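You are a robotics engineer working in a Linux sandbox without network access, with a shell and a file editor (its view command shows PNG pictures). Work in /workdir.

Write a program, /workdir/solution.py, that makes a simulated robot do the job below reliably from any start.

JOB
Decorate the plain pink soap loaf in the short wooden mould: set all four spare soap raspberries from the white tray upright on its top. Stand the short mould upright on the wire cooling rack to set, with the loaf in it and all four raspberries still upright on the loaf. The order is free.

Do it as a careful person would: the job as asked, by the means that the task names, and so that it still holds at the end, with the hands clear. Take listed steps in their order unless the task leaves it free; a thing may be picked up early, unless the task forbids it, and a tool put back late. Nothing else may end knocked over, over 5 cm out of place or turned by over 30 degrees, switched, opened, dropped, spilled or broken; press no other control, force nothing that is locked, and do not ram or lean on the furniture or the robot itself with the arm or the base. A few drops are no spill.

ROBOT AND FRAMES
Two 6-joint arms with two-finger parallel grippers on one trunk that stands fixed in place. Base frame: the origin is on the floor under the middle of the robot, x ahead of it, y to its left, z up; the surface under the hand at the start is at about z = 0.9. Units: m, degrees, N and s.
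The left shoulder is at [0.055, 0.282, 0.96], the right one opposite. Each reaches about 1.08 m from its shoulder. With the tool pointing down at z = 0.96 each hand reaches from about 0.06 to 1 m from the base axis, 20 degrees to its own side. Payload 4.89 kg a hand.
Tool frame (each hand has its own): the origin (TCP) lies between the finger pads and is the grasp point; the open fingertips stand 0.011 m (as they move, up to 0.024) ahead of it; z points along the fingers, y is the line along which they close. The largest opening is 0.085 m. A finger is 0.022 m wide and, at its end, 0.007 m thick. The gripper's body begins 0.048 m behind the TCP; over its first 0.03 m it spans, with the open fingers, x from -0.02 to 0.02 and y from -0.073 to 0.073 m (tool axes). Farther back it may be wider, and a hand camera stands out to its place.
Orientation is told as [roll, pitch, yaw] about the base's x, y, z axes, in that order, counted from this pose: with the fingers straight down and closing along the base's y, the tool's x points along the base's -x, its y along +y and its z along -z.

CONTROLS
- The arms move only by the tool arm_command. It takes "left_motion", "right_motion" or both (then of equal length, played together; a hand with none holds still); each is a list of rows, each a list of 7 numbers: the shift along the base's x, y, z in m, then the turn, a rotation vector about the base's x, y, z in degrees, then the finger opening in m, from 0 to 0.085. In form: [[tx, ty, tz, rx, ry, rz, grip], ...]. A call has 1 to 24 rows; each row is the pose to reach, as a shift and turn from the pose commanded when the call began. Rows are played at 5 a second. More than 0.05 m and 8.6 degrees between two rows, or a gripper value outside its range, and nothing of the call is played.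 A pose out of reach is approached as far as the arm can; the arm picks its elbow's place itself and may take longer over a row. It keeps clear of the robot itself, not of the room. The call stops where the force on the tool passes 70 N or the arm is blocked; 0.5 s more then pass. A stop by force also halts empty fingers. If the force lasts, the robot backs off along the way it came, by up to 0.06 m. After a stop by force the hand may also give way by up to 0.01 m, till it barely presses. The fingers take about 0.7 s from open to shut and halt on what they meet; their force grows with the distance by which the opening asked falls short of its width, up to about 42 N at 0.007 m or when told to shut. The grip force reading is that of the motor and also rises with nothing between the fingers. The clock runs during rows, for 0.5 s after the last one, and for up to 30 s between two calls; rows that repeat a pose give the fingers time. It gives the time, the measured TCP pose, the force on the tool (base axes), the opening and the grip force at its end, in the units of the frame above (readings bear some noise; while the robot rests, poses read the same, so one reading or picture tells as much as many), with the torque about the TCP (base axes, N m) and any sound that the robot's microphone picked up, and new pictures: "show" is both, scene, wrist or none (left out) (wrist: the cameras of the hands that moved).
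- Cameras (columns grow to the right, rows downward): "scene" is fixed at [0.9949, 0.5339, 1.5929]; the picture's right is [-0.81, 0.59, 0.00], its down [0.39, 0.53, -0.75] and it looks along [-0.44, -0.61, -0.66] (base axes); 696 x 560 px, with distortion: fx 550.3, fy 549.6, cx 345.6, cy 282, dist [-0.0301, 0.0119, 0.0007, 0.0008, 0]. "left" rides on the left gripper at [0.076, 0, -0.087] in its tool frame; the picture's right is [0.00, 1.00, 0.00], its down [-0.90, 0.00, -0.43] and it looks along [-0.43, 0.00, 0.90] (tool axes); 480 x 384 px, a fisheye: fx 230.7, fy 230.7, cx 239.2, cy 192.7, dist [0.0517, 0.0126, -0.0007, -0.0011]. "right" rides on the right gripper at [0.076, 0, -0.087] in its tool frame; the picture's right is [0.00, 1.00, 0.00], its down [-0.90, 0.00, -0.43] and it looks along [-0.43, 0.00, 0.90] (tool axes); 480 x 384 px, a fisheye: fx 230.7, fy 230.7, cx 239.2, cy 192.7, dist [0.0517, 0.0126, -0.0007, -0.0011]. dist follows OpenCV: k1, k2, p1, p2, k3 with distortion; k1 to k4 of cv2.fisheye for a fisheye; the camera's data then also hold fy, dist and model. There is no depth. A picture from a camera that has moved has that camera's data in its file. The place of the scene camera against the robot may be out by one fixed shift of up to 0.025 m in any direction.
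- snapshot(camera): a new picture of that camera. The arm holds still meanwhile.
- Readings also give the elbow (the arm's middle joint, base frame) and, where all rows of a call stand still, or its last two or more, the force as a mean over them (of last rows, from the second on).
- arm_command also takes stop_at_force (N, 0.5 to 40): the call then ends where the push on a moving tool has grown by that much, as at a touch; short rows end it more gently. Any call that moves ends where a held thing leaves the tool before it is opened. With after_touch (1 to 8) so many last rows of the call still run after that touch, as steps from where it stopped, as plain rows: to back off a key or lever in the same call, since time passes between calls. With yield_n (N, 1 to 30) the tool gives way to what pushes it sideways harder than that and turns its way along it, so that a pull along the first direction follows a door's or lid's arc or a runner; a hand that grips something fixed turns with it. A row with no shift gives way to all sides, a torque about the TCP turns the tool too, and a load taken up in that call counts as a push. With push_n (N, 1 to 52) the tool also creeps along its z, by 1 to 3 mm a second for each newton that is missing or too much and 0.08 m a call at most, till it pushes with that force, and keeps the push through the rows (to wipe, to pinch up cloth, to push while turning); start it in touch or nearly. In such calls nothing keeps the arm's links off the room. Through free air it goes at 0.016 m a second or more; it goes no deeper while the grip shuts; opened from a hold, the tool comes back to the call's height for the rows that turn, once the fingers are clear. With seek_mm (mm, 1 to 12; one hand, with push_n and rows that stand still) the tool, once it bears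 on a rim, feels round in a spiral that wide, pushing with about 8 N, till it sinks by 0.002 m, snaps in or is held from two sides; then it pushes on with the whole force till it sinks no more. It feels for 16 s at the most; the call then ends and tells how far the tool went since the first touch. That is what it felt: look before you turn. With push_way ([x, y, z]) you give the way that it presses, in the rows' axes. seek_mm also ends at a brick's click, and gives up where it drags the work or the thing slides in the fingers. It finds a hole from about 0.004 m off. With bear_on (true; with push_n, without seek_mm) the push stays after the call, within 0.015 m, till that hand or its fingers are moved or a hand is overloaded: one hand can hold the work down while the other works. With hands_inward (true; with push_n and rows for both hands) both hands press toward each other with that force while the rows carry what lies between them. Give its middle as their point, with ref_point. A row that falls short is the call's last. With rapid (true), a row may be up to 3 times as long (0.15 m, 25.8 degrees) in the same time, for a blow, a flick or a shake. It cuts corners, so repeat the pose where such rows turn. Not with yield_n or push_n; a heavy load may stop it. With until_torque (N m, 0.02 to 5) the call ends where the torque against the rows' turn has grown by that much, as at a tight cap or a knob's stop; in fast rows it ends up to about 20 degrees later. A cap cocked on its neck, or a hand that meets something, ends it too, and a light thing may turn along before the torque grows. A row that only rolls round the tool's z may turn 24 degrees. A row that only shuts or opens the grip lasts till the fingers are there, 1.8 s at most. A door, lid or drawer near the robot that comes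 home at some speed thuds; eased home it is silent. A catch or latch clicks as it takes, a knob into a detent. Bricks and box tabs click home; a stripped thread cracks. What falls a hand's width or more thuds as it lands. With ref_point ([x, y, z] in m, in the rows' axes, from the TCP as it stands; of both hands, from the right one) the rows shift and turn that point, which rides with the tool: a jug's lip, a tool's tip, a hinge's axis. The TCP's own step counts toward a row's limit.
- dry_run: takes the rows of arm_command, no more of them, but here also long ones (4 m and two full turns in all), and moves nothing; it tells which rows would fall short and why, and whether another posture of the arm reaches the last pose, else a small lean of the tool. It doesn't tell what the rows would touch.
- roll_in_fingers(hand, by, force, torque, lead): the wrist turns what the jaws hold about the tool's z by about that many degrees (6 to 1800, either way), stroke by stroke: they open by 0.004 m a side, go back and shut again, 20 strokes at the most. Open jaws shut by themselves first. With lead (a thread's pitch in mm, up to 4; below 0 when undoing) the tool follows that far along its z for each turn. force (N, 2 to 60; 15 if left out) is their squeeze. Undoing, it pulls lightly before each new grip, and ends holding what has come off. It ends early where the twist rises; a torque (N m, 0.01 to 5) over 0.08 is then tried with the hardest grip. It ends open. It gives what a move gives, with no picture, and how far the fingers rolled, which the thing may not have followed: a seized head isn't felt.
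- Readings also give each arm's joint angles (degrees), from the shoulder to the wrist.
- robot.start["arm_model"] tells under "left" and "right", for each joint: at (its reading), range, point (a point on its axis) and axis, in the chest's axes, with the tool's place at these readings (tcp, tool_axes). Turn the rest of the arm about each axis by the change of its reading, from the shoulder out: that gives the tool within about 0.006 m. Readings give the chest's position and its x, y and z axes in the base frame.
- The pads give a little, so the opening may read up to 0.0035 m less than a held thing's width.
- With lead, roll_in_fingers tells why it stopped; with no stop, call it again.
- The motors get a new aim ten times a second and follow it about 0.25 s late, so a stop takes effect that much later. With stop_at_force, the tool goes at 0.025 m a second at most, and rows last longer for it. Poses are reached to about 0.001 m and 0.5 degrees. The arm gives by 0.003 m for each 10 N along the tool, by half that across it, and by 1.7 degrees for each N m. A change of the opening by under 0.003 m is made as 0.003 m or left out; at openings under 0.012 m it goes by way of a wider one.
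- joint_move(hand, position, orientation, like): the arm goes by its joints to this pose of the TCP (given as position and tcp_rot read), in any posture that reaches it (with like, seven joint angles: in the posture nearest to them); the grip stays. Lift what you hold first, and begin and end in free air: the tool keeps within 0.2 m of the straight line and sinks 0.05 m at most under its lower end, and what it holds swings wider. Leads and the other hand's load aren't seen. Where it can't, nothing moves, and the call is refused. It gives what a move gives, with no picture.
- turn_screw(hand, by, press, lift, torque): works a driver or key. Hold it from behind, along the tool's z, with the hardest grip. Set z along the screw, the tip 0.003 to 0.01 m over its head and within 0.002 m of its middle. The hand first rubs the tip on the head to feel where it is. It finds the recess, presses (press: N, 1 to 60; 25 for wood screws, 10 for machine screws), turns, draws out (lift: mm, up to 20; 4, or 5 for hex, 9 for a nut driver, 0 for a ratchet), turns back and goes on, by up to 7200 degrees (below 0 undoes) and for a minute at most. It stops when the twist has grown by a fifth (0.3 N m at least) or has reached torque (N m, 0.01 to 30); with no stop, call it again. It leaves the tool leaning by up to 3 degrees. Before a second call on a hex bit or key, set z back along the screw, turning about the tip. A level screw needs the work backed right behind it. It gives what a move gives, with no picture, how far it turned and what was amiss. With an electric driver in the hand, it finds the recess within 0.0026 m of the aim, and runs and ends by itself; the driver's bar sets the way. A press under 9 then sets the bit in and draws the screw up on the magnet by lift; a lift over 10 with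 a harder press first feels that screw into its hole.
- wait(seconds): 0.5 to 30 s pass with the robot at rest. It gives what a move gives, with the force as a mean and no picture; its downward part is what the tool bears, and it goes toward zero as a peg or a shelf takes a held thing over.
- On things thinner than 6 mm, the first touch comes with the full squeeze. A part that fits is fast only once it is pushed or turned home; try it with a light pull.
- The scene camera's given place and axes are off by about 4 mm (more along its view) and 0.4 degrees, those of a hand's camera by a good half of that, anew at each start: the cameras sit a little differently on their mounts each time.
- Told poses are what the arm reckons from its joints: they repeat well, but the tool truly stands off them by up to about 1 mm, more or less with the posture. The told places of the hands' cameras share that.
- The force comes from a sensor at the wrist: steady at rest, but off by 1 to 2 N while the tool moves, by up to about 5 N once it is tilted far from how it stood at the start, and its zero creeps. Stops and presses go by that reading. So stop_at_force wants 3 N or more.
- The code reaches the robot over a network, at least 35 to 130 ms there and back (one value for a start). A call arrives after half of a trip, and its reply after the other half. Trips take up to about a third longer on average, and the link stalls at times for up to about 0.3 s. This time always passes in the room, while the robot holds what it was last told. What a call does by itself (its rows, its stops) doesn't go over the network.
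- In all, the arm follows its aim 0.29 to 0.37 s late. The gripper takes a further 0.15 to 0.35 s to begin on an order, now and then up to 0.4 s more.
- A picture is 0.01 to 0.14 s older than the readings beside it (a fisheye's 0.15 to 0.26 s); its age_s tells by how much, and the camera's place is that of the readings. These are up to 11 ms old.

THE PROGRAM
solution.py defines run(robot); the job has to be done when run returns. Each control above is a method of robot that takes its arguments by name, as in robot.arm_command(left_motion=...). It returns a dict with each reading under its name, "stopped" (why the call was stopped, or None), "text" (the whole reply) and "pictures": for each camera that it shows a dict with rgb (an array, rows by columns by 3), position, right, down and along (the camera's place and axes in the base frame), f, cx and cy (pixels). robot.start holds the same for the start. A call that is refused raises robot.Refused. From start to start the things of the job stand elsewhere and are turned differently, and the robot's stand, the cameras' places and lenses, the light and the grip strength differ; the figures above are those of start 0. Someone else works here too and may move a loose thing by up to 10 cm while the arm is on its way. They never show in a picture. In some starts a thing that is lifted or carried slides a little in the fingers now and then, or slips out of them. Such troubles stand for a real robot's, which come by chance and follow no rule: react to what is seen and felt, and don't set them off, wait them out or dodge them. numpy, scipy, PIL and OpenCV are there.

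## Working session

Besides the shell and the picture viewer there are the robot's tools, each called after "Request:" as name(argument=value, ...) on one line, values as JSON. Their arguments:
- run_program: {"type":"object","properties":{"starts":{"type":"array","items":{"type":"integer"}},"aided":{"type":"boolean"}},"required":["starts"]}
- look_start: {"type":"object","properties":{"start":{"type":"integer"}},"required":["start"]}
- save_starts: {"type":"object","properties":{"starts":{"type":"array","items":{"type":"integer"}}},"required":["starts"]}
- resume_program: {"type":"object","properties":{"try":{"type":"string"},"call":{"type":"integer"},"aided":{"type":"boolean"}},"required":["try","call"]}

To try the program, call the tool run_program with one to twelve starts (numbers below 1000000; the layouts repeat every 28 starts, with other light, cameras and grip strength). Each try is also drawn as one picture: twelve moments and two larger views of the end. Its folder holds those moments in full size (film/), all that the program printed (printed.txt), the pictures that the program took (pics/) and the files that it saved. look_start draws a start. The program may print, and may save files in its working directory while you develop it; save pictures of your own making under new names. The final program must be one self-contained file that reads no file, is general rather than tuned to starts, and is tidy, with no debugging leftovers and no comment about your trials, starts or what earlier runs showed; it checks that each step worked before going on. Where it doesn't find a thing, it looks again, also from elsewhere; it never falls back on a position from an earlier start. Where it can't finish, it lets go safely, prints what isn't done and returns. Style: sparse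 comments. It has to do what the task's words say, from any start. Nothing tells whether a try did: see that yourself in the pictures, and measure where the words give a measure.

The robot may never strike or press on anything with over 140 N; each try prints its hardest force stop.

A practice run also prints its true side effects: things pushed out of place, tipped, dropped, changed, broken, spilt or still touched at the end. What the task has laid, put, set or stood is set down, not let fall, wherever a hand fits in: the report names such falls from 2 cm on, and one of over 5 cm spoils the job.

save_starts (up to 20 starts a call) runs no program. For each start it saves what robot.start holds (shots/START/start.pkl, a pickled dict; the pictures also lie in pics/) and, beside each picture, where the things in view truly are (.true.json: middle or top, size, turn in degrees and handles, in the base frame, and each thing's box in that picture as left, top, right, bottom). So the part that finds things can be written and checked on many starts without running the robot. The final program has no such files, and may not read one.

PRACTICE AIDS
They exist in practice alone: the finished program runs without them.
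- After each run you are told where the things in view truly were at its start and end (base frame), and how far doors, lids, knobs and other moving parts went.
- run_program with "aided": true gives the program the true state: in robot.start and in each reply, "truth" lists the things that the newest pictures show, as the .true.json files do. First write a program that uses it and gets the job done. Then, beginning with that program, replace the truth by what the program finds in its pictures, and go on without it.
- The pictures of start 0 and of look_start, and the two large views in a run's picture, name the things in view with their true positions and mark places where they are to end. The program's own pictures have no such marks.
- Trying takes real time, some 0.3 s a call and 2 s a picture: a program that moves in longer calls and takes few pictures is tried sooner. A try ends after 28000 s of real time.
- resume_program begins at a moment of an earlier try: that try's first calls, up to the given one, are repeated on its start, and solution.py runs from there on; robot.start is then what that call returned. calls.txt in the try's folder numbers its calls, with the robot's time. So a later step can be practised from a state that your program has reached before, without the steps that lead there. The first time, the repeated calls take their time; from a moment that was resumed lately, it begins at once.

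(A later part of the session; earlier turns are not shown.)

Request:
run_program(starts=[0,1,2,3], aided=true)

```text
start 0: the program crashed; ended at 0 s after 2 calls; force stops 0; side effects: none; picture: runs/006_start0/film.png
truly, at the start (base frame, m): spare soap raspberry middle [0.617, 0.139, 0.91], turned 44.0 degrees; top of the plain soap loaf top [0.905, 0.18, 0.956], turned 4.0 degrees; spare soap raspberry middle [0.673, 0.178, 0.91], turned -120.0 degrees; spare soap raspberry middle [0.733, 0.17, 0.91], turned 156.0 degrees; spare soap raspberry middle [0.699, 0.091, 0.91], turned -77.0 degrees; short soap mould middle [0.905, 0.18, 0.931], turned 4.0 degrees; drying rack top [0.353, -0.288, 0.918], turned -97.0 degrees; cooling rack middle [0.353, -0.288, 0.909], turned -97.0 degrees; embed tray middle [0.685, 0.14, 0.905], turned -90.0 degrees; soap raspberry middle [0.718, -0.287, 0.984], turned -51.0 degrees; lifting ribbon middle [0.69, -0.226, 0.924], its own corners [[0.717, -0.271, 0.979], [0.75, -0.244, 0.979], [0.626, -0.171, 0.9], [0.608, -0.21, 0.9]], 74% lying open; soap raspberry middle [0.759, -0.249, 0.984], turned -51.0 degrees; soap raspberry middle [0.749, -0.297, 0.985], turned -51.0 degrees; soap raspberry middle [0.769, -0.276, 0.983], turned -51.0 degrees; leaf nozzle middle [0.669, -0.333, 0.91], turned 67.0 degrees; soap raspberry middle [0.756, -0.334, 0.984], turned -51.0 degrees
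truly, at the end (base frame, m): spare soap raspberry middle [0.617, 0.139, 0.91], turned 44.0 degrees; top of the plain soap loaf top [0.905, 0.18, 0.956], turned 4.0 degrees; spare soap raspberry middle [0.673, 0.178, 0.91], turned -120.0 degrees; spare soap raspberry middle [0.733, 0.17, 0.91], turned 156.0 degrees; spare soap raspberry middle [0.699, 0.091, 0.91], turned -77.0 degrees; short soap mould middle [0.905, 0.18, 0.931], turned 4.0 degrees; drying rack top [0.353, -0.288, 0.918], turned -97.0 degrees; cooling rack middle [0.353, -0.288, 0.909], turned -97.0 degrees; embed tray middle [0.685, 0.14, 0.905], turned -90.0 degrees; soap raspberry middle [0.718, -0.287, 0.984], turned -51.0 degrees; lifting ribbon middle [0.69, -0.226, 0.924], its own corners [[0.717, -0.271, 0.979], [0.75, -0.244, 0.979], [0.626, -0.171, 0.9], [0.608, -0.21, 0.9]], 74% lying open; soap raspberry middle [0.759, -0.249, 0.984], turned -51.0 degrees; soap raspberry middle [0.749, -0.297, 0.985], turned -51.0 degrees; soap raspberry middle [0.769, -0.276, 0.983], turned -51.0 degrees; leaf nozzle middle [0.669, -0.333, 0.91], turned 67.0 degrees; soap raspberry middle [0.756, -0.334, 0.984], turned -51.0 degrees
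Traceback (most recent call last):
  File "solution.py", line 87, in run
    b=B(robot); w=W(b); w.see('start')
                        ~~~~~^^^^^^^^^
  File "solution.py", line 76, in see
    if s.prev.get(k)!=v: print('   ##',tag,r['time'],k,v)
                                           ~^^^^^^^^
KeyError: 'time'

start 1: the program crashed; ended at 0 s after 2 calls; force stops 0; side effects: none; picture: runs/006_start1/film.png
truly, at the start (base frame, m): spare soap raspberry middle [0.576, 0.156, 0.91], turned -59.0 degrees; top of the plain soap loaf top [0.85, 0.182, 0.956], turned 4.0 degrees; spare soap raspberry middle [0.636, 0.1, 0.91], turned 24.0 degrees; spare soap raspberry middle [0.677, 0.182, 0.91], turned -66.0 degrees; spare soap raspberry middle [0.683, 0.094, 0.91], turned -104.0 degrees; short soap mould middle [0.85, 0.182, 0.931], turned 4.0 degrees; drying rack top [0.439, -0.075, 0.918], turned 178.0 degrees; cooling rack middle [0.439, -0.075, 0.909], turned 178.0 degrees; embed tray middle [0.63, 0.142, 0.905], turned -90.0 degrees; plain soap loaf middle [0.85, 0.182, 0.933], turned 4.0 degrees; top left unit drawer middle [0.467, 0.05, 0.779], slid to 0.0 (shut 0.0, open 0.475)
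truly, at the end (base frame, m): spare soap raspberry middle [0.576, 0.156, 0.91], turned -59.0 degrees; top of the plain soap loaf top [0.85, 0.182, 0.956], turned 4.0 degrees; spare soap raspberry middle [0.636, 0.1, 0.91], turned 24.0 degrees; spare soap raspberry middle [0.677, 0.182, 0.91], turned -66.0 degrees; spare soap raspberry middle [0.683, 0.094, 0.91], turned -104.0 degrees; short soap mould middle [0.85, 0.182, 0.931], turned 4.0 degrees; drying rack top [0.439, -0.075, 0.918], turned 178.0 degrees; cooling rack middle [0.439, -0.075, 0.909], turned 178.0 degrees; embed tray middle [0.63, 0.142, 0.905], turned -90.0 degrees; plain soap loaf middle [0.85, 0.182, 0.933], turned 4.0 degrees; top left unit drawer middle [0.467, 0.05, 0.779], slid to 0.0 (shut 0.0, open 0.475)
truly, parts that move: top left unit drawer slides from 0 (shut) to 475 (open) mm: 0 at the start, 0 to 0 on the way, 0 at the end
Traceback (most recent call last):
  File "solution.py", line 87, in run
    b=B(robot); w=W(b); w.see('start')
                        ~~~~~^^^^^^^^^
  File "solution.py", line 76, in see
    if s.prev.get(k)!=v: print('   ##',tag,r['time'],k,v)
                                           ~^^^^^^^^
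KeyError: 'time'

start 2: the program crashed; ended at 0 s after 2 calls; force stops 0; side effects: none; picture: runs/006_start2/film.png
truly, at the start (base frame, m): spare soap raspberry middle [0.58, 0.218, 0.91], turned -90.0 degrees; top of the plain soap loaf top [0.85, 0.228, 0.956], turned 4.0 degrees; spare soap raspberry middle [0.636, 0.181, 0.91], turned -180.0 degrees; spare soap raspberry middle [0.692, 0.174, 0.91], turned -4.0 degrees; spare soap raspberry middle [0.614, 0.226, 0.91], turned 84.0 degrees; short soap mould middle [0.85, 0.228, 0.931], turned 4.0 degrees; drying rack top [0.4, -0.052, 0.918], turned -90.0 degrees; cooling rack middle [0.4, -0.052, 0.909], turned -90.0 degrees; embed tray middle [0.63, 0.188, 0.905], turned -90.0 degrees; lifting ribbon middle [0.69, -0.226, 0.924], its own corners [[0.717, -0.271, 0.979], [0.75, -0.244, 0.979], [0.626, -0.171, 0.9], [0.608, -0.21, 0.9]], 74% lying open; soap raspberry middle [0.718, -0.287, 0.984], turned -51.0 degrees; soap raspberry middle [0.759, -0.249, 0.984], turned -51.0 degrees; soap raspberry middle [0.749, -0.297, 0.985], turned -51.0 degrees; soap raspberry middle [0.769, -0.276, 0.983], turned -51.0 degrees; leaf nozzle middle [0.669, -0.333, 0.91], turned 67.0 degrees; plain soap loaf middle [0.85, 0.228, 0.933], turned 4.0 degrees
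truly, at the end (base frame, m): spare soap raspberry middle [0.58, 0.218, 0.91], turned -90.0 degrees; top of the plain soap loaf top [0.85, 0.228, 0.956], turned 4.0 degrees; spare soap raspberry middle [0.636, 0.181, 0.91], turned -180.0 degrees; spare soap raspberry middle [0.692, 0.174, 0.91], turned -4.0 degrees; spare soap raspberry middle [0.614, 0.226, 0.91], turned 84.0 degrees; short soap mould middle [0.85, 0.228, 0.931], turned 4.0 degrees; drying rack top [0.4, -0.052, 0.918], turned -90.0 degrees; cooling rack middle [0.4, -0.052, 0.909], turned -90.0 degrees; embed tray middle [0.63, 0.188, 0.905], turned -90.0 degrees; lifting ribbon middle [0.69, -0.226, 0.924], its own corners [[0.717, -0.271, 0.979], [0.75, -0.244, 0.979], [0.626, -0.171, 0.9], [0.608, -0.21, 0.9]], 74% lying open; soap raspberry middle [0.718, -0.287, 0.984], turned -51.0 degrees; soap raspberry middle [0.759, -0.249, 0.984], turned -51.0 degrees; soap raspberry middle [0.749, -0.297, 0.985], turned -51.0 degrees; soap raspberry middle [0.769, -0.276, 0.983], turned -51.0 degrees; leaf nozzle middle [0.669, -0.333, 0.91], turned 67.0 degrees; plain soap loaf middle [0.85, 0.228, 0.933], turned 4.0 degrees
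Traceback (most recent call last):
  File "solution.py", line 87, in run
    b=B(robot); w=W(b); w.see('start')
                        ~~~~~^^^^^^^^^
  File "solution.py", line 76, in see
    if s.prev.get(k)!=v: print('   ##',tag,r['time'],k,v)
                                           ~^^^^^^^^
KeyError: 'time'

start 3: the program crashed; ended at 0 s after 2 calls; force stops 0; side effects: none; picture: runs/006_start3/film.png
truly, at the start (base frame, m): spare soap raspberry middle [0.731, 0.132, 0.91], turned -123.0 degrees; top of the plain soap loaf top [0.891, 0.13, 0.956], turned 4.0 degrees; spare soap raspberry middle [0.606, 0.087, 0.91], turned 180.0 degrees; spare soap raspberry middle [0.686, 0.071, 0.91], turned -41.0 degrees; spare soap raspberry middle [0.724, 0.091, 0.91], turned 21.0 degrees; short soap mould middle [0.891, 0.13, 0.931], turned 4.0 degrees; drying rack top [0.421, -0.101, 0.918], turned 92.0 degrees; cooling rack middle [0.421, -0.101, 0.909], turned 92.0 degrees; lifting ribbon middle [0.69, -0.276, 0.924], its own corners [[0.717, -0.32, 0.979], [0.75, -0.293, 0.979], [0.626, -0.221, 0.9], [0.608, -0.259, 0.9]], 74% lying open; soap raspberry middle [0.718, -0.337, 0.984], turned -51.0 degrees; soap raspberry middle [0.759, -0.299, 0.984], turned -51.0 degrees; soap raspberry middle [0.749, -0.347, 0.985], turned -51.0 degrees; soap raspberry middle [0.769, -0.326, 0.983], turned -51.0 degrees; soap raspberry middle [0.756, -0.383, 0.984], turned -51.0 degrees; soap raspberry middle [0.776, -0.365, 0.983], turned -51.0 degrees; soap raspberry middle [0.797, -0.341, 0.986], turned -51.0 degrees
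truly, at the end (base frame, m): spare soap raspberry middle [0.731, 0.132, 0.91], turned -123.0 degrees; top of the plain soap loaf top [0.891, 0.13, 0.956], turned 4.0 degrees; spare soap raspberry middle [0.606, 0.087, 0.91], turned 180.0 degrees; spare soap raspberry middle [0.686, 0.071, 0.91], turned -41.0 degrees; spare soap raspberry middle [0.724, 0.091, 0.91], turned 21.0 degrees; short soap mould middle [0.891, 0.13, 0.931], turned 4.0 degrees; drying rack top [0.421, -0.101, 0.918], turned 92.0 degrees; cooling rack middle [0.421, -0.101, 0.909], turned 92.0 degrees; lifting ribbon middle [0.69, -0.276, 0.924], its own corners [[0.717, -0.32, 0.979], [0.75, -0.293, 0.979], [0.626, -0.221, 0.9], [0.608, -0.259, 0.9]], 74% lying open; soap raspberry middle [0.718, -0.337, 0.984], turned -51.0 degrees; soap raspberry middle [0.759, -0.299, 0.984], turned -51.0 degrees; soap raspberry middle [0.749, -0.347, 0.985], turned -51.0 degrees; soap raspberry middle [0.769, -0.326, 0.983], turned -51.0 degrees; soap raspberry middle [0.756, -0.383, 0.984], turned -51.0 degrees; soap raspberry middle [0.776, -0.365, 0.983], turned -51.0 degrees; soap raspberry middle [0.797, -0.341, 0.986], turned -51.0 degrees
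Traceback (most recent call last):
  File "solution.py", line 87, in run
    b=B(robot); w=W(b); w.see('start')
                        ~~~~~^^^^^^^^^
  File "solution.py", line 76, in see
    if s.prev.get(k)!=v: print('   ##',tag,r['time'],k,v)
                                           ~^^^^^^^^
KeyError: 'time'
```

```bash
cd /workdir; for d in $(ls -d runs/* | tail -4); do echo == $d; grep -E '##|left the|Error|push ' $d/printed.txt | grep -v ' l p=' | cut -c1-190; done
```

```text
== runs/006_start0
    if s.prev.get(k)!=v: print('   ##',tag,r['time'],k,v)
KeyError: 'time'
== runs/006_start1
    if s.prev.get(k)!=v: print('   ##',tag,r['time'],k,v)
KeyError: 'time'
== runs/006_start2
    if s.prev.get(k)!=v: print('   ##',tag,r['time'],k,v)
KeyError: 'time'
== runs/006_start3
    if s.prev.get(k)!=v: print('   ##',tag,r['time'],k,v)
KeyError: 'time'
```

```bash
cd /workdir; sed -i "s/r\['time'\]/s.b.last['time']/g" exp.py; cat >> dev_lib.py <<'E'
_LOG=open('log.txt','w',buffering=1)
import builtins
def print(*a): builtins.print(*a,file=_LOG)
E
cat dev_lib.py exp.py > solution.py
```

```text
(no output)
```

Request:
run_program(starts=[0,1,2,3], aided=true)

```text
start 0: the program ran to its end; ended at 169 s after 165 calls; force stops 0; side effects: embed tray was pushed out of place; mould was pushed out of place; leaf nozzle was pushed out of place; ribbon near was pushed out of place; spare berry was dropped, not set down; picture: runs/007_start0/film.png
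truly, at the start (base frame, m): spare soap raspberry middle [0.617, 0.139, 0.91], turned 44.0 degrees; top of the plain soap loaf top [0.905, 0.18, 0.956], turned 4.0 degrees; spare soap raspberry middle [0.673, 0.178, 0.91], turned -120.0 degrees; spare soap raspberry middle [0.733, 0.17, 0.91], turned 156.0 degrees; spare soap raspberry middle [0.699, 0.091, 0.91], turned -77.0 degrees; short soap mould middle [0.905, 0.18, 0.931], turned 4.0 degrees; drying rack top [0.353, -0.288, 0.918], turned -97.0 degrees; cooling rack middle [0.353, -0.288, 0.909], turned -97.0 degrees; embed tray middle [0.685, 0.14, 0.905], turned -90.0 degrees; soap raspberry middle [0.718, -0.287, 0.984], turned -51.0 degrees; lifting ribbon middle [0.69, -0.226, 0.924], its own corners [[0.717, -0.271, 0.979], [0.75, -0.244, 0.979], [0.626, -0.171, 0.9], [0.608, -0.21, 0.9]], 74% lying open; soap raspberry middle [0.759, -0.249, 0.984], turned -51.0 degrees; soap raspberry middle [0.749, -0.297, 0.985], turned -51.0 degrees; soap raspberry middle [0.769, -0.276, 0.983], turned -51.0 degrees; leaf nozzle middle [0.669, -0.333, 0.91], turned 67.0 degrees; soap raspberry middle [0.756, -0.334, 0.984], turned -51.0 degrees
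truly, at the end (base frame, m): spare soap raspberry middle [0.813, -0.017, 0.908], turned 0.0 degrees; top of the plain soap loaf top [0.926, -0.148, 0.956], turned 4.0 degrees; spare soap raspberry middle [0.754, 0.143, 0.91], turned -137.0 degrees; spare soap raspberry middle [0.809, 0.118, 0.91], turned 141.0 degrees; spare soap raspberry middle [0.753, 0.051, 0.91], turned -95.0 degrees; short soap mould middle [0.926, -0.148, 0.931], turned 4.0 degrees; drying rack top [0.378, -0.297, 0.918], turned -90.0 degrees; embed tray middle [0.754, 0.103, 0.905], turned -108.0 degrees; plain soap loaf middle [0.926, -0.148, 0.933], turned 4.0 degrees; soap raspberry middle [0.673, -0.319, 0.984], turned -37.0 degrees; lifting ribbon middle [0.632, -0.289, 0.924], its own corners [[0.637, -0.35, 0.979], [0.663, -0.316, 0.979], [0.649, -0.209, 0.9], [0.606, -0.209, 0.9]], 72% lying open; soap raspberry middle [0.72, -0.351, 0.986], turned -37.0 degrees; soap raspberry middle [0.688, -0.342, 0.983], turned -37.0 degrees; jar lid middle [1.083, -0.24, 0.949], turned -154.0 degrees; soap raspberry middle [0.745, -0.368, 0.984], turned -37.0 degrees; mica jar middle [1.083, -0.24, 0.927], turned -154.0 degrees
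truly, parts that move: alcohol spray trigger turns from 0 (shut) to 20 (open) degrees: -0 at the start, -0 to -0 on the way, -0 at the end

start 1: the program ran to its end; ended at 157 s after 151 calls; force stops 0; side effects: none; picture: runs/007_start1/film.png
truly, at the start (base frame, m): spare soap raspberry middle [0.576, 0.156, 0.91], turned -59.0 degrees; top of the plain soap loaf top [0.85, 0.182, 0.956], turned 4.0 degrees; spare soap raspberry middle [0.636, 0.1, 0.91], turned 24.0 degrees; spare soap raspberry middle [0.677, 0.182, 0.91], turned -66.0 degrees; spare soap raspberry middle [0.683, 0.094, 0.91], turned -104.0 degrees; short soap mould middle [0.85, 0.182, 0.931], turned 4.0 degrees; drying rack top [0.439, -0.075, 0.918], turned 178.0 degrees; cooling rack middle [0.439, -0.075, 0.909], turned 178.0 degrees; embed tray middle [0.63, 0.142, 0.905], turned -90.0 degrees; plain soap loaf middle [0.85, 0.182, 0.933], turned 4.0 degrees; top left unit drawer middle [0.467, 0.05, 0.779], slid to 0.0 (shut 0.0, open 0.475)
truly, at the end (base frame, m): spare soap raspberry middle [0.495, -0.077, 0.983], turned -69.0 degrees; top of the plain soap loaf top [0.441, -0.075, 0.974], turned -2.0 degrees; spare soap raspberry middle [0.459, -0.076, 0.983], turned -69.0 degrees; spare soap raspberry middle [0.423, -0.074, 0.983], turned -159.0 degrees; spare soap raspberry middle [0.423, -0.074, 1.0], turned 155.0 degrees; short soap mould middle [0.441, -0.075, 0.949], turned -2.0 degrees; drying rack top [0.439, -0.075, 0.918], turned 178.0 degrees; plain soap loaf middle [0.441, -0.075, 0.951], turned -2.0 degrees; cooling rack middle [0.439, -0.075, 0.909], turned 178.0 degrees; embed tray middle [0.628, 0.142, 0.905], turned -90.0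 degrees; lifting ribbon middle [0.69, -0.276, 0.924], its own corners [[0.717, -0.321, 0.979], [0.75, -0.294, 0.979], [0.626, -0.221, 0.9], [0.608, -0.26, 0.9]], 74% lying open; blue piping bag middle [0.612, -0.533, 0.914]; soap raspberry middle [0.718, -0.337, 0.984], turned -51.0 degrees; soap raspberry middle [0.759, -0.299, 0.984], turned -51.0 degrees; leaf nozzle middle [0.669, -0.383, 0.91], turned 67.0 degrees; soap raspberry middle [0.749, -0.347, 0.985], turned -51.0 degrees
truly, parts that move: top left unit drawer slides from 0 (shut) to 475 (open) mm: 0 at the start, 0 to 0 on the way, 0 at the end; alcohol spray trigger turns from 0 (shut) to 20 (open) degrees: -0 at the start, -0 to -0 on the way, -0 at the end

start 2: the program ran to its end; ended at 149 s after 126 calls; force stops 0; side effects: spare berry tipped; picture: runs/007_start2/film.png
truly, at the start (base frame, m): spare soap raspberry middle [0.58, 0.218, 0.91], turned -90.0 degrees; top of the plain soap loaf top [0.85, 0.228, 0.956], turned 4.0 degrees; spare soap raspberry middle [0.636, 0.181, 0.91], turned -180.0 degrees; spare soap raspberry middle [0.692, 0.174, 0.91], turned -4.0 degrees; spare soap raspberry middle [0.614, 0.226, 0.91], turned 84.0 degrees; short soap mould middle [0.85, 0.228, 0.931], turned 4.0 degrees; drying rack top [0.4, -0.052, 0.918], turned -90.0 degrees; cooling rack middle [0.4, -0.052, 0.909], turned -90.0 degrees; embed tray middle [0.63, 0.188, 0.905], turned -90.0 degrees; lifting ribbon middle [0.69, -0.226, 0.924], its own corners [[0.717, -0.271, 0.979], [0.75, -0.244, 0.979], [0.626, -0.171, 0.9], [0.608, -0.21, 0.9]], 74% lying open; soap raspberry middle [0.718, -0.287, 0.984], turned -51.0 degrees; soap raspberry middle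 [0.759, -0.249, 0.984], turned -51.0 degrees; soap raspberry middle [0.749, -0.297, 0.985], turned -51.0 degrees; soap raspberry middle [0.769, -0.276, 0.983], turned -51.0 degrees; leaf nozzle middle [0.669, -0.333, 0.91], turned 67.0 degrees; plain soap loaf middle [0.85, 0.228, 0.933], turned 4.0 degrees
truly, at the end (base frame, m): spare soap raspberry middle [0.456, -0.053, 0.983], turned -94.0 degrees; top of the plain soap loaf top [0.402, -0.052, 0.974], turned 0.0 degrees; spare soap raspberry middle [0.42, -0.053, 0.983], turned 91.0 degrees; spare soap raspberry middle [0.383, -0.053, 0.983], turned -23.0 degrees; spare soap raspberry middle [0.402, -0.052, 0.982], turned -3.0 degrees; short soap mould middle [0.402, -0.053, 0.949], turned 0.0 degrees; drying rack top [0.4, -0.052, 0.918], turned -90.0 degrees; plain soap loaf middle [0.402, -0.052, 0.951], turned 0.0 degrees; cooling rack middle [0.4, -0.052, 0.909], turned -90.0 degrees; blue piping bag middle [0.612, -0.483, 0.914]; embed tray middle [0.63, 0.182, 0.905], turned -90.0 degrees; lifting ribbon middle [0.69, -0.226, 0.924], its own corners [[0.717, -0.271, 0.979], [0.75, -0.244, 0.979], [0.626, -0.171, 0.9], [0.608, -0.21, 0.9]], 74% lying open; soap raspberry middle [0.718, -0.287, 0.984], turned -51.0 degrees; leaf nozzle middle [0.669, -0.333, 0.91], turned 67.0 degrees; soap raspberry middle [0.759, -0.249, 0.984], turned -51.0 degrees; soap raspberry middle [0.749, -0.297, 0.985], turned -51.0 degrees
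truly, parts that move: alcohol spray trigger turns from 0 (shut) to 20 (open) degrees: -0 at the start, -0 to -0 on the way, -0 at the end

start 3: the program ran to its end; ended at 170 s after 157 calls; force stops 0; side effects: spare berry tipped; embed tray was pushed out of place; picture: runs/007_start3/film.png
truly, at the start (base frame, m): spare soap raspberry middle [0.731, 0.132, 0.91], turned -123.0 degrees; top of the plain soap loaf top [0.891, 0.13, 0.956], turned 4.0 degrees; spare soap raspberry middle [0.606, 0.087, 0.91], turned 180.0 degrees; spare soap raspberry middle [0.686, 0.071, 0.91], turned -41.0 degrees; spare soap raspberry middle [0.724, 0.091, 0.91], turned 21.0 degrees; short soap mould middle [0.891, 0.13, 0.931], turned 4.0 degrees; drying rack top [0.421, -0.101, 0.918], turned 92.0 degrees; cooling rack middle [0.421, -0.101, 0.909], turned 92.0 degrees; lifting ribbon middle [0.69, -0.276, 0.924], its own corners [[0.717, -0.32, 0.979], [0.75, -0.293, 0.979], [0.626, -0.221, 0.9], [0.608, -0.259, 0.9]], 74% lying open; soap raspberry middle [0.718, -0.337, 0.984], turned -51.0 degrees; soap raspberry middle [0.759, -0.299, 0.984], turned -51.0 degrees; soap raspberry middle [0.749, -0.347, 0.985], turned -51.0 degrees; soap raspberry middle [0.769, -0.326, 0.983], turned -51.0 degrees; soap raspberry middle [0.756, -0.383, 0.984], turned -51.0 degrees; soap raspberry middle [0.776, -0.365, 0.983], turned -51.0 degrees; soap raspberry middle [0.797, -0.341, 0.986], turned -51.0 degrees
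truly, at the end (base frame, m): spare soap raspberry middle [0.835, 0.003, 0.91], turned -69.0 degrees; top of the plain soap loaf top [0.911, -0.184, 0.956], turned 4.0 degrees; spare soap raspberry middle [0.693, 0.035, 0.91], turned 140.0 degrees; spare soap raspberry middle [0.736, -0.013, 0.91], turned -80.0 degrees; spare soap raspberry middle [0.776, -0.02, 0.91], turned -15.0 degrees; short soap mould middle [0.911, -0.184, 0.931], turned 4.0 degrees; drying rack top [0.421, -0.101, 0.918], turned 92.0 degrees; embed tray middle [0.75, 0.002, 0.905], turned -125.0 degrees; plain soap loaf middle [0.911, -0.184, 0.933], turned 4.0 degrees; soap raspberry middle [0.759, -0.299, 0.984], turned -51.0 degrees; lifting ribbon middle [0.69, -0.276, 0.924], its own corners [[0.717, -0.32, 0.979], [0.75, -0.293, 0.979], [0.626, -0.221, 0.9], [0.608, -0.259, 0.9]], 74% lying open; soap raspberry middle [0.769, -0.326, 0.983], turned -51.0 degrees; soap raspberry middle [0.797, -0.341, 0.986], turned -51.0 degrees; blue piping bag middle [0.613, -0.533, 0.914]; soap raspberry middle [0.718, -0.337, 0.984], turned -51.0 degrees; soap raspberry middle [0.749, -0.347, 0.985], turned -51.0 degrees
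truly, parts that move: alcohol spray trigger turns from 0 (shut) to 20 (open) degrees: -0 at the start, -0 to -0 on the way, -0 at the end
```

```bash
cd /workdir; for d in $(ls -d runs/* | tail -4); do echo == $d; grep -E '##|left the|Error|push ' $d/log.txt | grep -v ' l p=' | cut -c1-150; done
```

```text
== runs/007_start0
   ## start 0.0 short soap mould ([0.905, 0.18, 0.931], 4.0, 0)
   ## start 0.0 cooling rack ([0.353, -0.288, 0.909], -97.0, 0)
   ## start 0.0 embed tray ([0.685, 0.14, 0.905], -90.0, 0)
   ## start 0.0 [([0.617, 0.139, 0.91], 0), ([0.673, 0.178, 0.91], 0), ([0.699, 0.091, 0.91], 0), ([0.733, 0.17, 0.91], 0)]
push 0.25000000000000006
   ## pushed 14.3 short soap mould ([0.922, -0.069, 0.931], 4.0, 0)
push 0.25000000000000006
   ## pushed 21.7 short soap mould ([0.927, -0.152, 0.931], 4.0, 0)
   ## pushed 21.7 [([0.617, 0.139, 0.91], 0), ([0.673, 0.178, 0.91], 0), ([0.699, 0.091, 0.91], 0)]
push 0.25000000000000006
   ## pre 24.9 [([0.617, 0.139, 0.91], 0), ([0.673, 0.178, 0.91], 0), ([0.699, 0.091, 0.91], 0), ([0.733, 0.17, 0.91], 0)]
   ## pushed 31.7 short soap mould ([0.928, -0.165, 0.931], 4.0, 0)
   ## lift 41.1 short soap mould ([0.926, -0.148, 0.931], 4.0, 0)
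   ## carry 54.0 cooling rack ([0.37, -0.295, 0.909], -92.0, 0)
   ## set 60.5 cooling rack ([0.378, -0.297, 0.909], -90.0, 0)
   ## carry 88.5 [([0.673, 0.178, 0.91], 0), ([0.699, 0.091, 0.91], 0), ([0.733, 0.17, 0.91], 0), ([0.814, -0.016, 1.002], 0)]
   ## placed 95.4 [([0.673, 0.178, 0.91], 0), ([0.699, 0.091, 0.91], 0), ([0.733, 0.17, 0.91], 0), ([0.814, -0.015, 0.908], 0)]
   ## LOST 107.6 embed tray ([0.692, 0.14, 0.905], -90.0, 0)
   ## LOST 107.6 [([0.68, 0.178, 0.91], 0), ([0.707, 0.091, 0.91], 0), ([0.74, 0.17, 0.91], 0), ([0.814, -0.015, 0.908], 0)]
   ## carry 119.3 [([0.68, 0.178, 0.91], 0), ([0.707, 0.091, 0.91], 0), ([0.74, 0.17, 0.91], 0), ([0.814, -0.016, 1.004], 0)]
   ## placed 126.1 [([0.68, 0.178, 0.91], 0), ([0.707, 0.091, 0.91], 0), ([0.74, 0.17, 0.91], 0), ([0.814, -0.016, 0.908], 0)]
   ## LOST 137.2 embed tray ([0.695, 0.146, 0.905], -90.0, 0)
   ## LOST 137.2 [([0.683, 0.183, 0.91], 0), ([0.709, 0.096, 0.91], 0), ([0.743, 0.175, 0.91], 0), ([0.814, -0.016, 0.908], 0)]
   ## carry 149.0 [([0.683, 0.183, 0.91], 0), ([0.709, 0.096, 0.91], 0), ([0.743, 0.175, 0.91], 0), ([0.813, -0.017, 1.004], 0)]
   ## placed 155.8 [([0.683, 0.183, 0.91], 0), ([0.709, 0.096, 0.91], 0), ([0.743, 0.175, 0.91], 0), ([0.813, -0.017, 0.908], 0)]
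   ## LOST 167.3 embed tray ([0.754, 0.103, 0.905], -108.0, 0)
   ## LOST 167.3 [([0.753, 0.051, 0.91], 0), ([0.754, 0.143, 0.91], 0), ([0.809, 0.118, 0.91], 0), ([0.813, -0.017, 0.908], 0)]
== runs/007_start1
   ## start 0.0 short soap mould ([0.85, 0.182, 0.931], 4.0, 0)
   ## start 0.0 cooling rack ([0.439, -0.075, 0.909], 178.0, 0)
   ## start 0.0 embed tray ([0.63, 0.142, 0.905], -90.0, 0)
   ## start 0.0 [([0.576, 0.156, 0.91], 0), ([0.636, 0.1, 0.91], 0), ([0.677, 0.182, 0.91], 0), ([0.683, 0.094, 0.91], 0)]
push 0.07
   ## pushed 11.5 short soap mould ([0.854, 0.112, 0.931], 4.0, 0)
push 0
   ## lift 22.7 short soap mould ([0.856, 0.112, 0.969], 4.0, 1)
   ## carry 25.6 short soap mould ([0.753, 0.065, 0.969], 3.0, 1)
   ## carry 28.8 short soap mould ([0.649, 0.018, 0.969], 1.0, 1)
   ## carry 31.7 short soap mould ([0.544, -0.028, 0.97], -1.0, 1)
   ## carry 34.5 short soap mould ([0.441, -0.075, 0.97], -2.0, 1)
   ## set 41.0 short soap mould ([0.441, -0.075, 0.949], -2.0, 0)
   ## carry 56.7 [([0.495, -0.077, 1.003], 0), ([0.636, 0.1, 0.91], 0), ([0.677, 0.182, 0.91], 0), ([0.683, 0.094, 0.91], 0)]
   ## placed 63.4 [([0.495, -0.077, 0.983], 0), ([0.636, 0.1, 0.91], 0), ([0.677, 0.182, 0.91], 0), ([0.683, 0.094, 0.91], 0)]
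   ## carry 78.4 [([0.459, -0.076, 1.003], 1), ([0.495, -0.077, 0.983], 0), ([0.677, 0.182, 0.91], 0), ([0.683, 0.094, 0.91], 0)]
   ## placed 85.2 [([0.459, -0.076, 0.983], 0), ([0.495, -0.077, 0.983], 0), ([0.677, 0.182, 0.91], 0), ([0.683, 0.094, 0.91], 0)]
   ## carry 100.1 [([0.423, -0.074, 1.002], 1), ([0.459, -0.076, 0.983], 0), ([0.495, -0.077, 0.983], 0), ([0.683, 0.094, 0.91], 0)]
   ## placed 106.8 [([0.423, -0.074, 0.983], 0), ([0.459, -0.076, 0.983], 0), ([0.495, -0.077, 0.983], 0), ([0.683, 0.094, 0.91], 0)]
     ['stopped in row 3 (left hand): the held thing left the tool; the commanded pose is now the measured one']
   ## LOST 117.9 embed tray ([0.624, 0.142, 0.905], -91.0, 0)
   ## LOST 117.9 [([0.459, -0.076, 0.983], 0), ([0.495, -0.077, 0.983], 0), ([0.683, 0.094, 0.91], 0)]
     ['stopped in row 3 (left hand): the held thing left the tool; the commanded pose is now the measured one']
   ## LOST 127.4 embed tray ([0.624, 0.142, 0.905], -90.0, 0)
     ['stopped in row 3 (left hand): the held thing left the tool; the commanded pose is now the measured one']
   ## LOST 137.4 embed tray ([0.628, 0.142, 0.905], -90.0, 0)
   ## carry 151.4 [([0.423, -0.075, 1.002], 0), ([0.423, -0.074, 0.983], 0), ([0.423, -0.074, 1.002], 0), ([0.459, -0.076, 0.983], 0), ([0.495, -0.077
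   ## placed 156.8 [([0.423, -0.074, 0.983], 0), ([0.423, -0.074, 1.0], 0), ([0.459, -0.076, 0.983], 0), ([0.495, -0.077, 0.983], 0)]
== runs/007_start2
   ## start 0.0 short soap mould ([0.85, 0.228, 0.931], 4.0, 0)
   ## start 0.0 cooling rack ([0.4, -0.052, 0.909], -90.0, 0)
   ## start 0.0 embed tray ([0.63, 0.188, 0.905], -90.0, 0)
   ## start 0.0 [([0.58, 0.218, 0.91], 0), ([0.614, 0.226, 0.91], 0), ([0.636, 0.181, 0.91], 0), ([0.692, 0.174, 0.91], 0)]
push 0.12999999999999998
   ## pushed 13.1 short soap mould ([0.859, 0.098, 0.931], 4.0, 0)
push 0
   ## lift 23.2 short soap mould ([0.861, 0.098, 0.969], 4.0, 0)
   ## carry 26.4 short soap mould ([0.747, 0.06, 0.969], 3.0, 0)
   ## carry 29.7 short soap mould ([0.632, 0.023, 0.969], 2.0, 1)
   ## carry 32.9 short soap mould ([0.517, -0.015, 0.97], 1.0, 1)
   ## carry 36.2 short soap mould ([0.402, -0.053, 0.97], 0.0, 2)
   ## set 43.0 short soap mould ([0.402, -0.053, 0.949], 0.0, 0)
   ## carry 60.0 [([0.456, -0.053, 1.004], 6), ([0.614, 0.226, 0.91], 0), ([0.636, 0.181, 0.91], 0), ([0.692, 0.174, 0.91], 0)]
   ## placed 67.2 [([0.456, -0.053, 0.983], 0), ([0.614, 0.226, 0.91], 0), ([0.636, 0.181, 0.91], 0), ([0.692, 0.174, 0.91], 0)]
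   ## carry 82.6 [([0.419, -0.053, 1.002], 0), ([0.456, -0.053, 0.983], 0), ([0.614, 0.226, 0.91], 0), ([0.692, 0.174, 0.91], 0)]
   ## placed 89.8 [([0.419, -0.053, 0.983], 0), ([0.456, -0.053, 0.983], 0), ([0.614, 0.226, 0.91], 0), ([0.692, 0.174, 0.91], 0)]
   ## carry 104.5 [([0.384, -0.053, 1.003], 1), ([0.419, -0.053, 0.983], 0), ([0.456, -0.053, 0.983], 0), ([0.614, 0.226, 0.91], 0)]
   ## placed 111.6 [([0.384, -0.053, 0.983], 0), ([0.419, -0.053, 0.983], 0), ([0.456, -0.053, 0.983], 0), ([0.614, 0.226, 0.91], 0)]
     ['stopped in row 5 (left hand): the held thing left the tool; the commanded pose is now the measured one']
   ## carry 125.2 [([0.384, -0.053, 0.983], 0), ([0.419, -0.053, 0.983], 0), ([0.456, -0.053, 0.983], 0), ([0.608, 0.187, 0.91], 105)]
   ## over 131.5 [([0.419, -0.053, 0.983], 0), ([0.456, -0.053, 0.983], 0), ([0.608, 0.187, 0.91], 105)]
   ## carry 142.1 embed tray ([0.63, 0.182, 0.905], -90.0, 0)
   ## carry 142.1 [([0.384, -0.053, 0.983], 0), ([0.391, -0.054, 1.006], 90), ([0.392, -0.054, 1.006], 90), ([0.419, -0.053, 0.983], 0), ([0.456, -0.0
   ## placed 148.2 [([0.383, -0.053, 0.983], 0), ([0.402, -0.052, 0.982], 105), ([0.42, -0.053, 0.983], 0), ([0.456, -0.053, 0.983], 0)]
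== runs/007_start3
   ## start 0.0 short soap mould ([0.891, 0.13, 0.931], 4.0, 0)
   ## start 0.0 cooling rack ([0.421, -0.101, 0.909], 92.0, 0)
   ## start 0.0 [([0.606, 0.087, 0.91], 0), ([0.686, 0.071, 0.91], 0), ([0.724, 0.091, 0.91], 0), ([0.731, 0.132, 0.91], 0)]
push 0.25000000000000006
   ## pre 6.9 embed tray ([0.671, 0.09, 0.905], -90.0, 0)
   ## pushed 14.9 short soap mould ([0.908, -0.121, 0.931], 4.0, 0)
push 0.25000000000000006
   ## pushed 23.3 short soap mould ([0.912, -0.186, 0.931], 4.0, 0)
push 0.25000000000000006
   ## pushed 35.6 short soap mould ([0.912, -0.196, 0.931], 4.0, 0)
   ## lift 46.0 short soap mould ([0.911, -0.184, 0.931], 4.0, 0)
     ['stopped in row 3 (left hand): the held thing left the tool; the commanded pose is now the measured one']
   ## LOST 94.1 [([0.606, 0.087, 0.91], 0), ([0.686, 0.071, 0.91], 0), ([0.724, 0.091, 0.91], 0), ([0.731, 0.131, 0.91], 0)]
     ['stopped in row 3 (left hand): the held thing left the tool; the commanded pose is now the measured one']
   ## LOST 105.2 embed tray ([0.67, 0.09, 0.905], -90.0, 0)
   ## LOST 105.2 [([0.605, 0.087, 0.91], 0), ([0.685, 0.071, 0.91], 0), ([0.723, 0.091, 0.91], 0), ([0.731, 0.131, 0.91], 0)]
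     ['stopped in row 3 (left hand): the held thing left the tool; the commanded pose is now the measured one']
   ## LOST 116.3 embed tray ([0.663, 0.089, 0.905], -90.0, 0)
   ## LOST 116.3 [([0.598, 0.086, 0.91], 0), ([0.678, 0.07, 0.91], 0), ([0.716, 0.09, 0.91], 0), ([0.73, 0.131, 0.91], 0)]
     ['stopped in row 3 (left hand): the held thing left the tool; the commanded pose is now the measured one']
   ## LOST 129.0 embed tray ([0.663, 0.082, 0.905], -90.0, 0)
   ## LOST 129.0 [([0.598, 0.08, 0.91], 0), ([0.678, 0.063, 0.91], 0), ([0.716, 0.083, 0.91], 0), ([0.73, 0.13, 0.91], 0)]
   ## carry 148.6 embed tray ([0.742, 0.004, 0.976], -125.0, 14)
   ## carry 148.6 [([0.683, 0.041, 0.965], 14), ([0.734, -0.015, 0.983], 14), ([0.776, -0.02, 0.992], 14), ([0.825, 0.004, 1.001], 4)]
   ## placed 155.6 embed tray ([0.75, 0.002, 0.905], -125.0, 0)
   ## placed 155.6 [([0.693, 0.035, 0.91], 0), ([0.736, -0.013, 0.91], 0), ([0.776, -0.02, 0.91], 0), ([0.835, 0.003, 0.91], 105)]
```

```bash
cd /workdir; f(){ grep -E '^(down|close|lift|carry) ' $1 | grep ' l p=' | awk -F't=' '{split($2,a," "); if (a[1]>'$2' && a[1]<'$3') print}' | sed 's/err=\[[^]]*\]//; s/T=\[[^]]*\]//' | cut -c1-150; }; f runs/007_start1/log.txt 108 152; echo; f runs/007_start2/log.txt 50 142; echo;  f runs/007_start3/log.txt 85 150; echo; f runs/007_start0/log.txt 100 110
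```

```text
down       t=114.8 l p=[0.6834, 0.0933, 0.9337]  r=[0.3, 0.0, 89.9] F=[-0.3, 0.4, 1.6]  w=0.0293 gf=0.2 stop=stopped in row 6 (left hand): the force o
close      t=116.9 l p=[0.6826, 0.0935, 0.9344]  r=[0.1, 0.0, 89.9] F=[1.2, -0.3, 2.4]  w=0.0148 gf=20.6 stop=None
lift       t=117.9 l p=[0.6826, 0.0943, 0.9722]  r=[0.1, 0.0, 89.8] F=[-0.2, 0.2, 0.0]  w=0.0183 gf=0.0 stop=stopped in row 3 (left hand): the held th
down       t=124.5 l p=[0.6833, 0.0939, 0.9336]  r=[0.1, 0.0, 89.8] F=[0.3, 0.1, 0.7]  w=0.0299 gf=0.5 stop=stopped in row 6 (left hand): the force on
close      t=126.4 l p=[0.6832, 0.0939, 0.9341]  r=[0.1, 0.0, 89.8] F=[0.0, 0.1, 2.2]  w=0.0148 gf=20.8 stop=None
lift       t=127.4 l p=[0.6826, 0.0938, 0.9685]  r=[0.0, 0.1, 90.3] F=[-0.2, -0.1, -0.4]  w=0.0128 gf=0.0 stop=stopped in row 3 (left hand): the held 
down       t=134.1 l p=[0.6833, 0.0935, 0.9334]  r=[0.1, 0.1, 90.3] F=[0.5, -0.1, 1.1]  w=0.0296 gf=0.6 stop=stopped in row 6 (left hand): the force o
close      t=136.4 l p=[0.6831, 0.0936, 0.9345]  r=[0.0, 0.1, 89.9] F=[0.0, 0.0, 2.9]  w=0.0148 gf=20.5 stop=None
lift       t=137.4 l p=[0.6831, 0.0942, 0.9719]  r=[0.0, 0.1, 89.9] F=[0.1, 0.3, -0.7]  w=0.0067 gf=0.0 stop=stopped in row 3 (left hand): the held th
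down       t=143.9 l p=[0.6831, 0.0939, 0.9281]  r=[0.0, 0.1, 89.9] F=[0.2, -0.2, 0.0]  w=0.0299 gf=0.0 stop=None
close      t=146.0 l p=[0.6831, 0.0939, 0.9282]  r=[0.0, 0.1, 89.9] F=[0.6, -0.2, 0.2]  w=0.0171 gf=17.3 stop=None
lift       t=147.7 l p=[0.6826, 0.094, 1.0204]  r=[0.0, 0.1, 89.9] F=[0.0, 0.0, -0.3]  w=0.0171 gf=16.4 stop=None
carry      t=151.4 l p=[0.423, -0.0747, 1.02]  r=[0.0, -0.1, -2.1] F=[0.2, 0.5, -0.2]  w=0.0171 gf=16.5 stop=None

down       t=53.3 l p=[0.5797, 0.2178, 0.9278]  r=[0.1, 0.2, 0.2] F=[0.1, 0.2, 0.1]  w=0.0304 gf=0.1 stop=None
close      t=55.5 l p=[0.5797, 0.2178, 0.9279]  r=[0.1, 0.2, 0.2] F=[0.1, 0.3, 0.1]  w=0.0188 gf=18.0 stop=None
lift       t=57.2 l p=[0.5802, 0.2177, 1.0197]  r=[0.1, 0.2, 0.2] F=[-0.2, 0.4, -0.2]  w=0.0188 gf=18.3 stop=None
carry      t=60.0 l p=[0.4558, -0.0533, 1.0202]  r=[0.1, 0.2, 0.2] F=[0.0, 0.1, 0.4]  w=0.0184 gf=17.8 stop=None
carry      t=61.2 l p=[0.4561, -0.0531, 1.0201]  r=[0.1, 0.2, 0.2] F=[0.1, 0.5, 0.2]  w=0.0184 gf=18.2 stop=None
down       t=75.2 l p=[0.6355, 0.1814, 0.9286]  r=[-0.2, 0.0, 89.8] F=[0.1, 0.0, 0.6]  w=0.0292 gf=0.2 stop=None
close      t=77.4 l p=[0.6354, 0.1814, 0.9285]  r=[-0.2, 0.1, 89.8] F=[0.0, -0.1, 0.7]  w=0.0188 gf=17.9 stop=None
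lift       t=79.2 l p=[0.6353, 0.1815, 1.0207]  r=[-0.2, 0.1, 89.8] F=[-0.1, 0.2, 0.0]  w=0.0188 gf=18.3 stop=None
carry      t=82.6 l p=[0.4192, -0.0526, 1.0201]  r=[0.0, -0.1, 0.1] F=[0.2, 0.6, -0.2]  w=0.0188 gf=17.8 stop=None
carry      t=83.8 l p=[0.4191, -0.0525, 1.0202]  r=[-0.1, -0.1, -0.4] F=[-0.1, 0.5, -0.3]  w=0.0188 gf=17.8 stop=None
down       t=97.2 l p=[0.6916, 0.174, 0.9281]  r=[-0.1, -0.1, 0.1] F=[-0.1, 0.6, 0.1]  w=0.0292 gf=0.1 stop=None
close      t=99.3 l p=[0.6915, 0.174, 0.9281]  r=[-0.1, -0.1, 0.1] F=[-0.1, 0.6, 0.2]  w=0.0188 gf=17.6 stop=None
lift       t=101.1 l p=[0.6915, 0.174, 1.0201]  r=[-0.1, -0.1, 0.1] F=[-0.2, 0.5, 0.0]  w=0.0188 gf=18.2 stop=None
carry      t=104.5 l p=[0.3836, -0.053, 1.0203]  r=[0.1, 0.2, 0.1] F=[-0.1, 0.8, -0.2]  w=0.0176 gf=17.5 stop=None
carry      t=105.7 l p=[0.3839, -0.0528, 1.0203]  r=[0.1, 0.2, 0.1] F=[-0.1, 0.9, 0.1]  w=0.0176 gf=17.4 stop=None
down       t=119.9 l p=[0.6139, 0.2257, 0.9285]  r=[-0.2, 0.2, 90.1] F=[0.1, 0.7, 0.3]  w=0.0292 gf=0.0 stop=None
close      t=121.8 l p=[0.6138, 0.2257, 0.9287]  r=[-0.2, 0.2, 90.1] F=[0.0, 0.6, 0.5]  w=0.0188 gf=17.7 stop=None
lift       t=123.6 l p=[0.6137, 0.2257, 1.0206]  r=[-0.2, 0.2, 90.1] F=[-0.1, 0.7, -0.4]  w=0.0188 gf=18.1 stop=None
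carry      t=125.2 l p=[0.5161, 0.1234, 1.0204]  r=[-0.2, 0.1, 57.2] F=[-0.1, 1.0, 0.1]  w=0.0132 gf=0.1 stop=stopped in row 5 (left hand): the held t
down       t=135.2 l p=[0.608, 0.1875, 0.9253]  r=[-0.1, -0.1, 0.1] F=[-0.2, 0.7, 1.2]  w=0.0304 gf=0.1 stop=stopped in row 7 (left hand): the force o
close      t=137.3 l p=[0.6082, 0.1869, 0.926]  r=[-0.1, -0.1, 0.1] F=[-0.4, 0.8, 2.8]  w=0.0168 gf=17.2 stop=None
lift       t=139.1 l p=[0.6079, 0.1869, 1.0197]  r=[-0.1, 0.0, 0.1] F=[-0.6, 0.6, 0.2]  w=0.0168 gf=17.2 stop=None

down       t=90.7 l p=[0.7311, 0.1318, 0.9332]  r=[0.1, 0.2, 90.1] F=[0.5, 0.0, 0.8]  w=0.0304 gf=0.2 stop=stopped in row 6 (left hand): the force on 
close      t=93.0 l p=[0.731, 0.1318, 0.9344]  r=[0.0, 0.2, 90.1] F=[0.0, 0.1, 2.9]  w=0.0148 gf=17.6 stop=None
lift       t=94.1 l p=[0.7306, 0.1317, 0.9726]  r=[-0.1, 0.3, 90.1] F=[0.7, 0.2, 0.1]  w=0.0128 gf=0.1 stop=stopped in row 3 (left hand): the held thi
down       t=101.8 l p=[0.7311, 0.1314, 0.9333]  r=[0.0, 0.2, 90.1] F=[-0.1, -0.1, 1.2]  w=0.0296 gf=0.3 stop=stopped in row 6 (left hand): the force 
close      t=104.1 l p=[0.7311, 0.1315, 0.934]  r=[-0.1, 0.2, 90.1] F=[0.0, 0.1, 1.4]  w=0.0148 gf=17.6 stop=None
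lift       t=105.2 l p=[0.7309, 0.1314, 0.9721]  r=[-0.3, -0.2, 90.1] F=[0.2, -0.2, -0.5]  w=0.0132 gf=0.1 stop=stopped in row 3 (left hand): the held
down       t=113.2 l p=[0.7314, 0.131, 0.9331]  r=[-0.3, -0.2, 90.1] F=[0.0, 0.0, 1.4]  w=0.03 gf=0.1 stop=stopped in row 6 (left hand): the force on 
close      t=115.3 l p=[0.7315, 0.1309, 0.9342]  r=[0.3, 0.1, 90.1] F=[0.1, 0.8, 3.1]  w=0.0148 gf=17.0 stop=None
lift       t=116.3 l p=[0.7307, 0.131, 0.972]  r=[0.2, 0.1, 90.0] F=[-0.7, 0.8, 0.1]  w=0.0076 gf=0.0 stop=stopped in row 3 (left hand): the held thin
down       t=125.8 l p=[0.73, 0.1308, 0.9334]  r=[-0.1, 0.1, 0.0] F=[0.1, -0.1, 1.2]  w=0.03 gf=0.0 stop=stopped in row 6 (left hand): the force on th
close      t=128.0 l p=[0.7302, 0.131, 0.9342]  r=[0.0, 0.0, 0.0] F=[0.2, 0.3, 2.3]  w=0.0148 gf=17.7 stop=None
lift       t=129.0 l p=[0.7295, 0.1309, 0.9724]  r=[-0.1, 0.0, 0.0] F=[0.1, 0.1, 0.0]  w=0.0144 gf=0.1 stop=stopped in row 3 (left hand): the held thi
down       t=138.5 l p=[0.7301, 0.13, 0.9277]  r=[0.1, 0.1, 89.9] F=[-0.2, 0.1, 0.2]  w=0.03 gf=0.0 stop=None
close      t=144.8 l p=[0.7302, 0.13, 0.9279]  r=[0.1, 0.1, 89.9] F=[0.5, -0.3, 0.7]  w=0.0192 gf=12.5 stop=None
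lift       t=146.5 l p=[0.7303, 0.13, 1.0197]  r=[0.0, 0.0, 89.9] F=[0.3, 0.3, -1.0]  w=0.0196 gf=14.1 stop=None
carry      t=148.6 l p=[0.8252, 0.0031, 1.0193]  r=[-0.3, -0.1, 54.8] F=[0.1, 0.6, -0.8]  w=0.0192 gf=13.5 stop=None
carry      t=149.8 l p=[0.8253, 0.0034, 1.0193]  r=[-0.3, -0.2, 54.9] F=[0.2, 0.0, -0.9]  w=0.0192 gf=13.4 stop=None

down       t=102.6 l p=[0.6476, 0.1148, 0.9255]  r=[-0.5, -0.7, 88.0] F=[-0.4, 0.2, 1.1]  w=0.0291 gf=0.0 stop=stopped in row 5 (left hand): the force
close      t=104.5 l p=[0.6468, 0.1153, 0.9262]  r=[-0.5, -0.6, 88.0] F=[0.3, 0.1, 1.7]  w=0.0132 gf=0.0 stop=None
lift       t=107.6 l p=[0.8133, -0.0148, 1.0204]  r=[-0.1, 0.0, 90.4] F=[-0.4, -0.1, 0.1]  w=0.0132 gf=0.1 stop=None
```

```bash
cd /workdir/runs/007_start2; ls k*left* | tail -8; python3 -c "
import cv2,numpy as np,glob,pickle
fs=sorted(glob.glob('pics/*_left.png'))[-4:]; print(fs)
o=[cv2.resize(cv2.imread(f),None,fx=2,fy=2,interpolation=cv2.INTER_CUBIC) for f in fs]
cv2.imwrite('/workdir/pics/m.jpg',np.vstack([np.hstack(o[:2]),np.hstack(o[2:])]))
"
```

```text
['pics/120_left.png', 'pics/124_left.png', 'pics/132_left.png', 'pics/138_left.png']ls: cannot access 'k*left*': No such file or directory
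```

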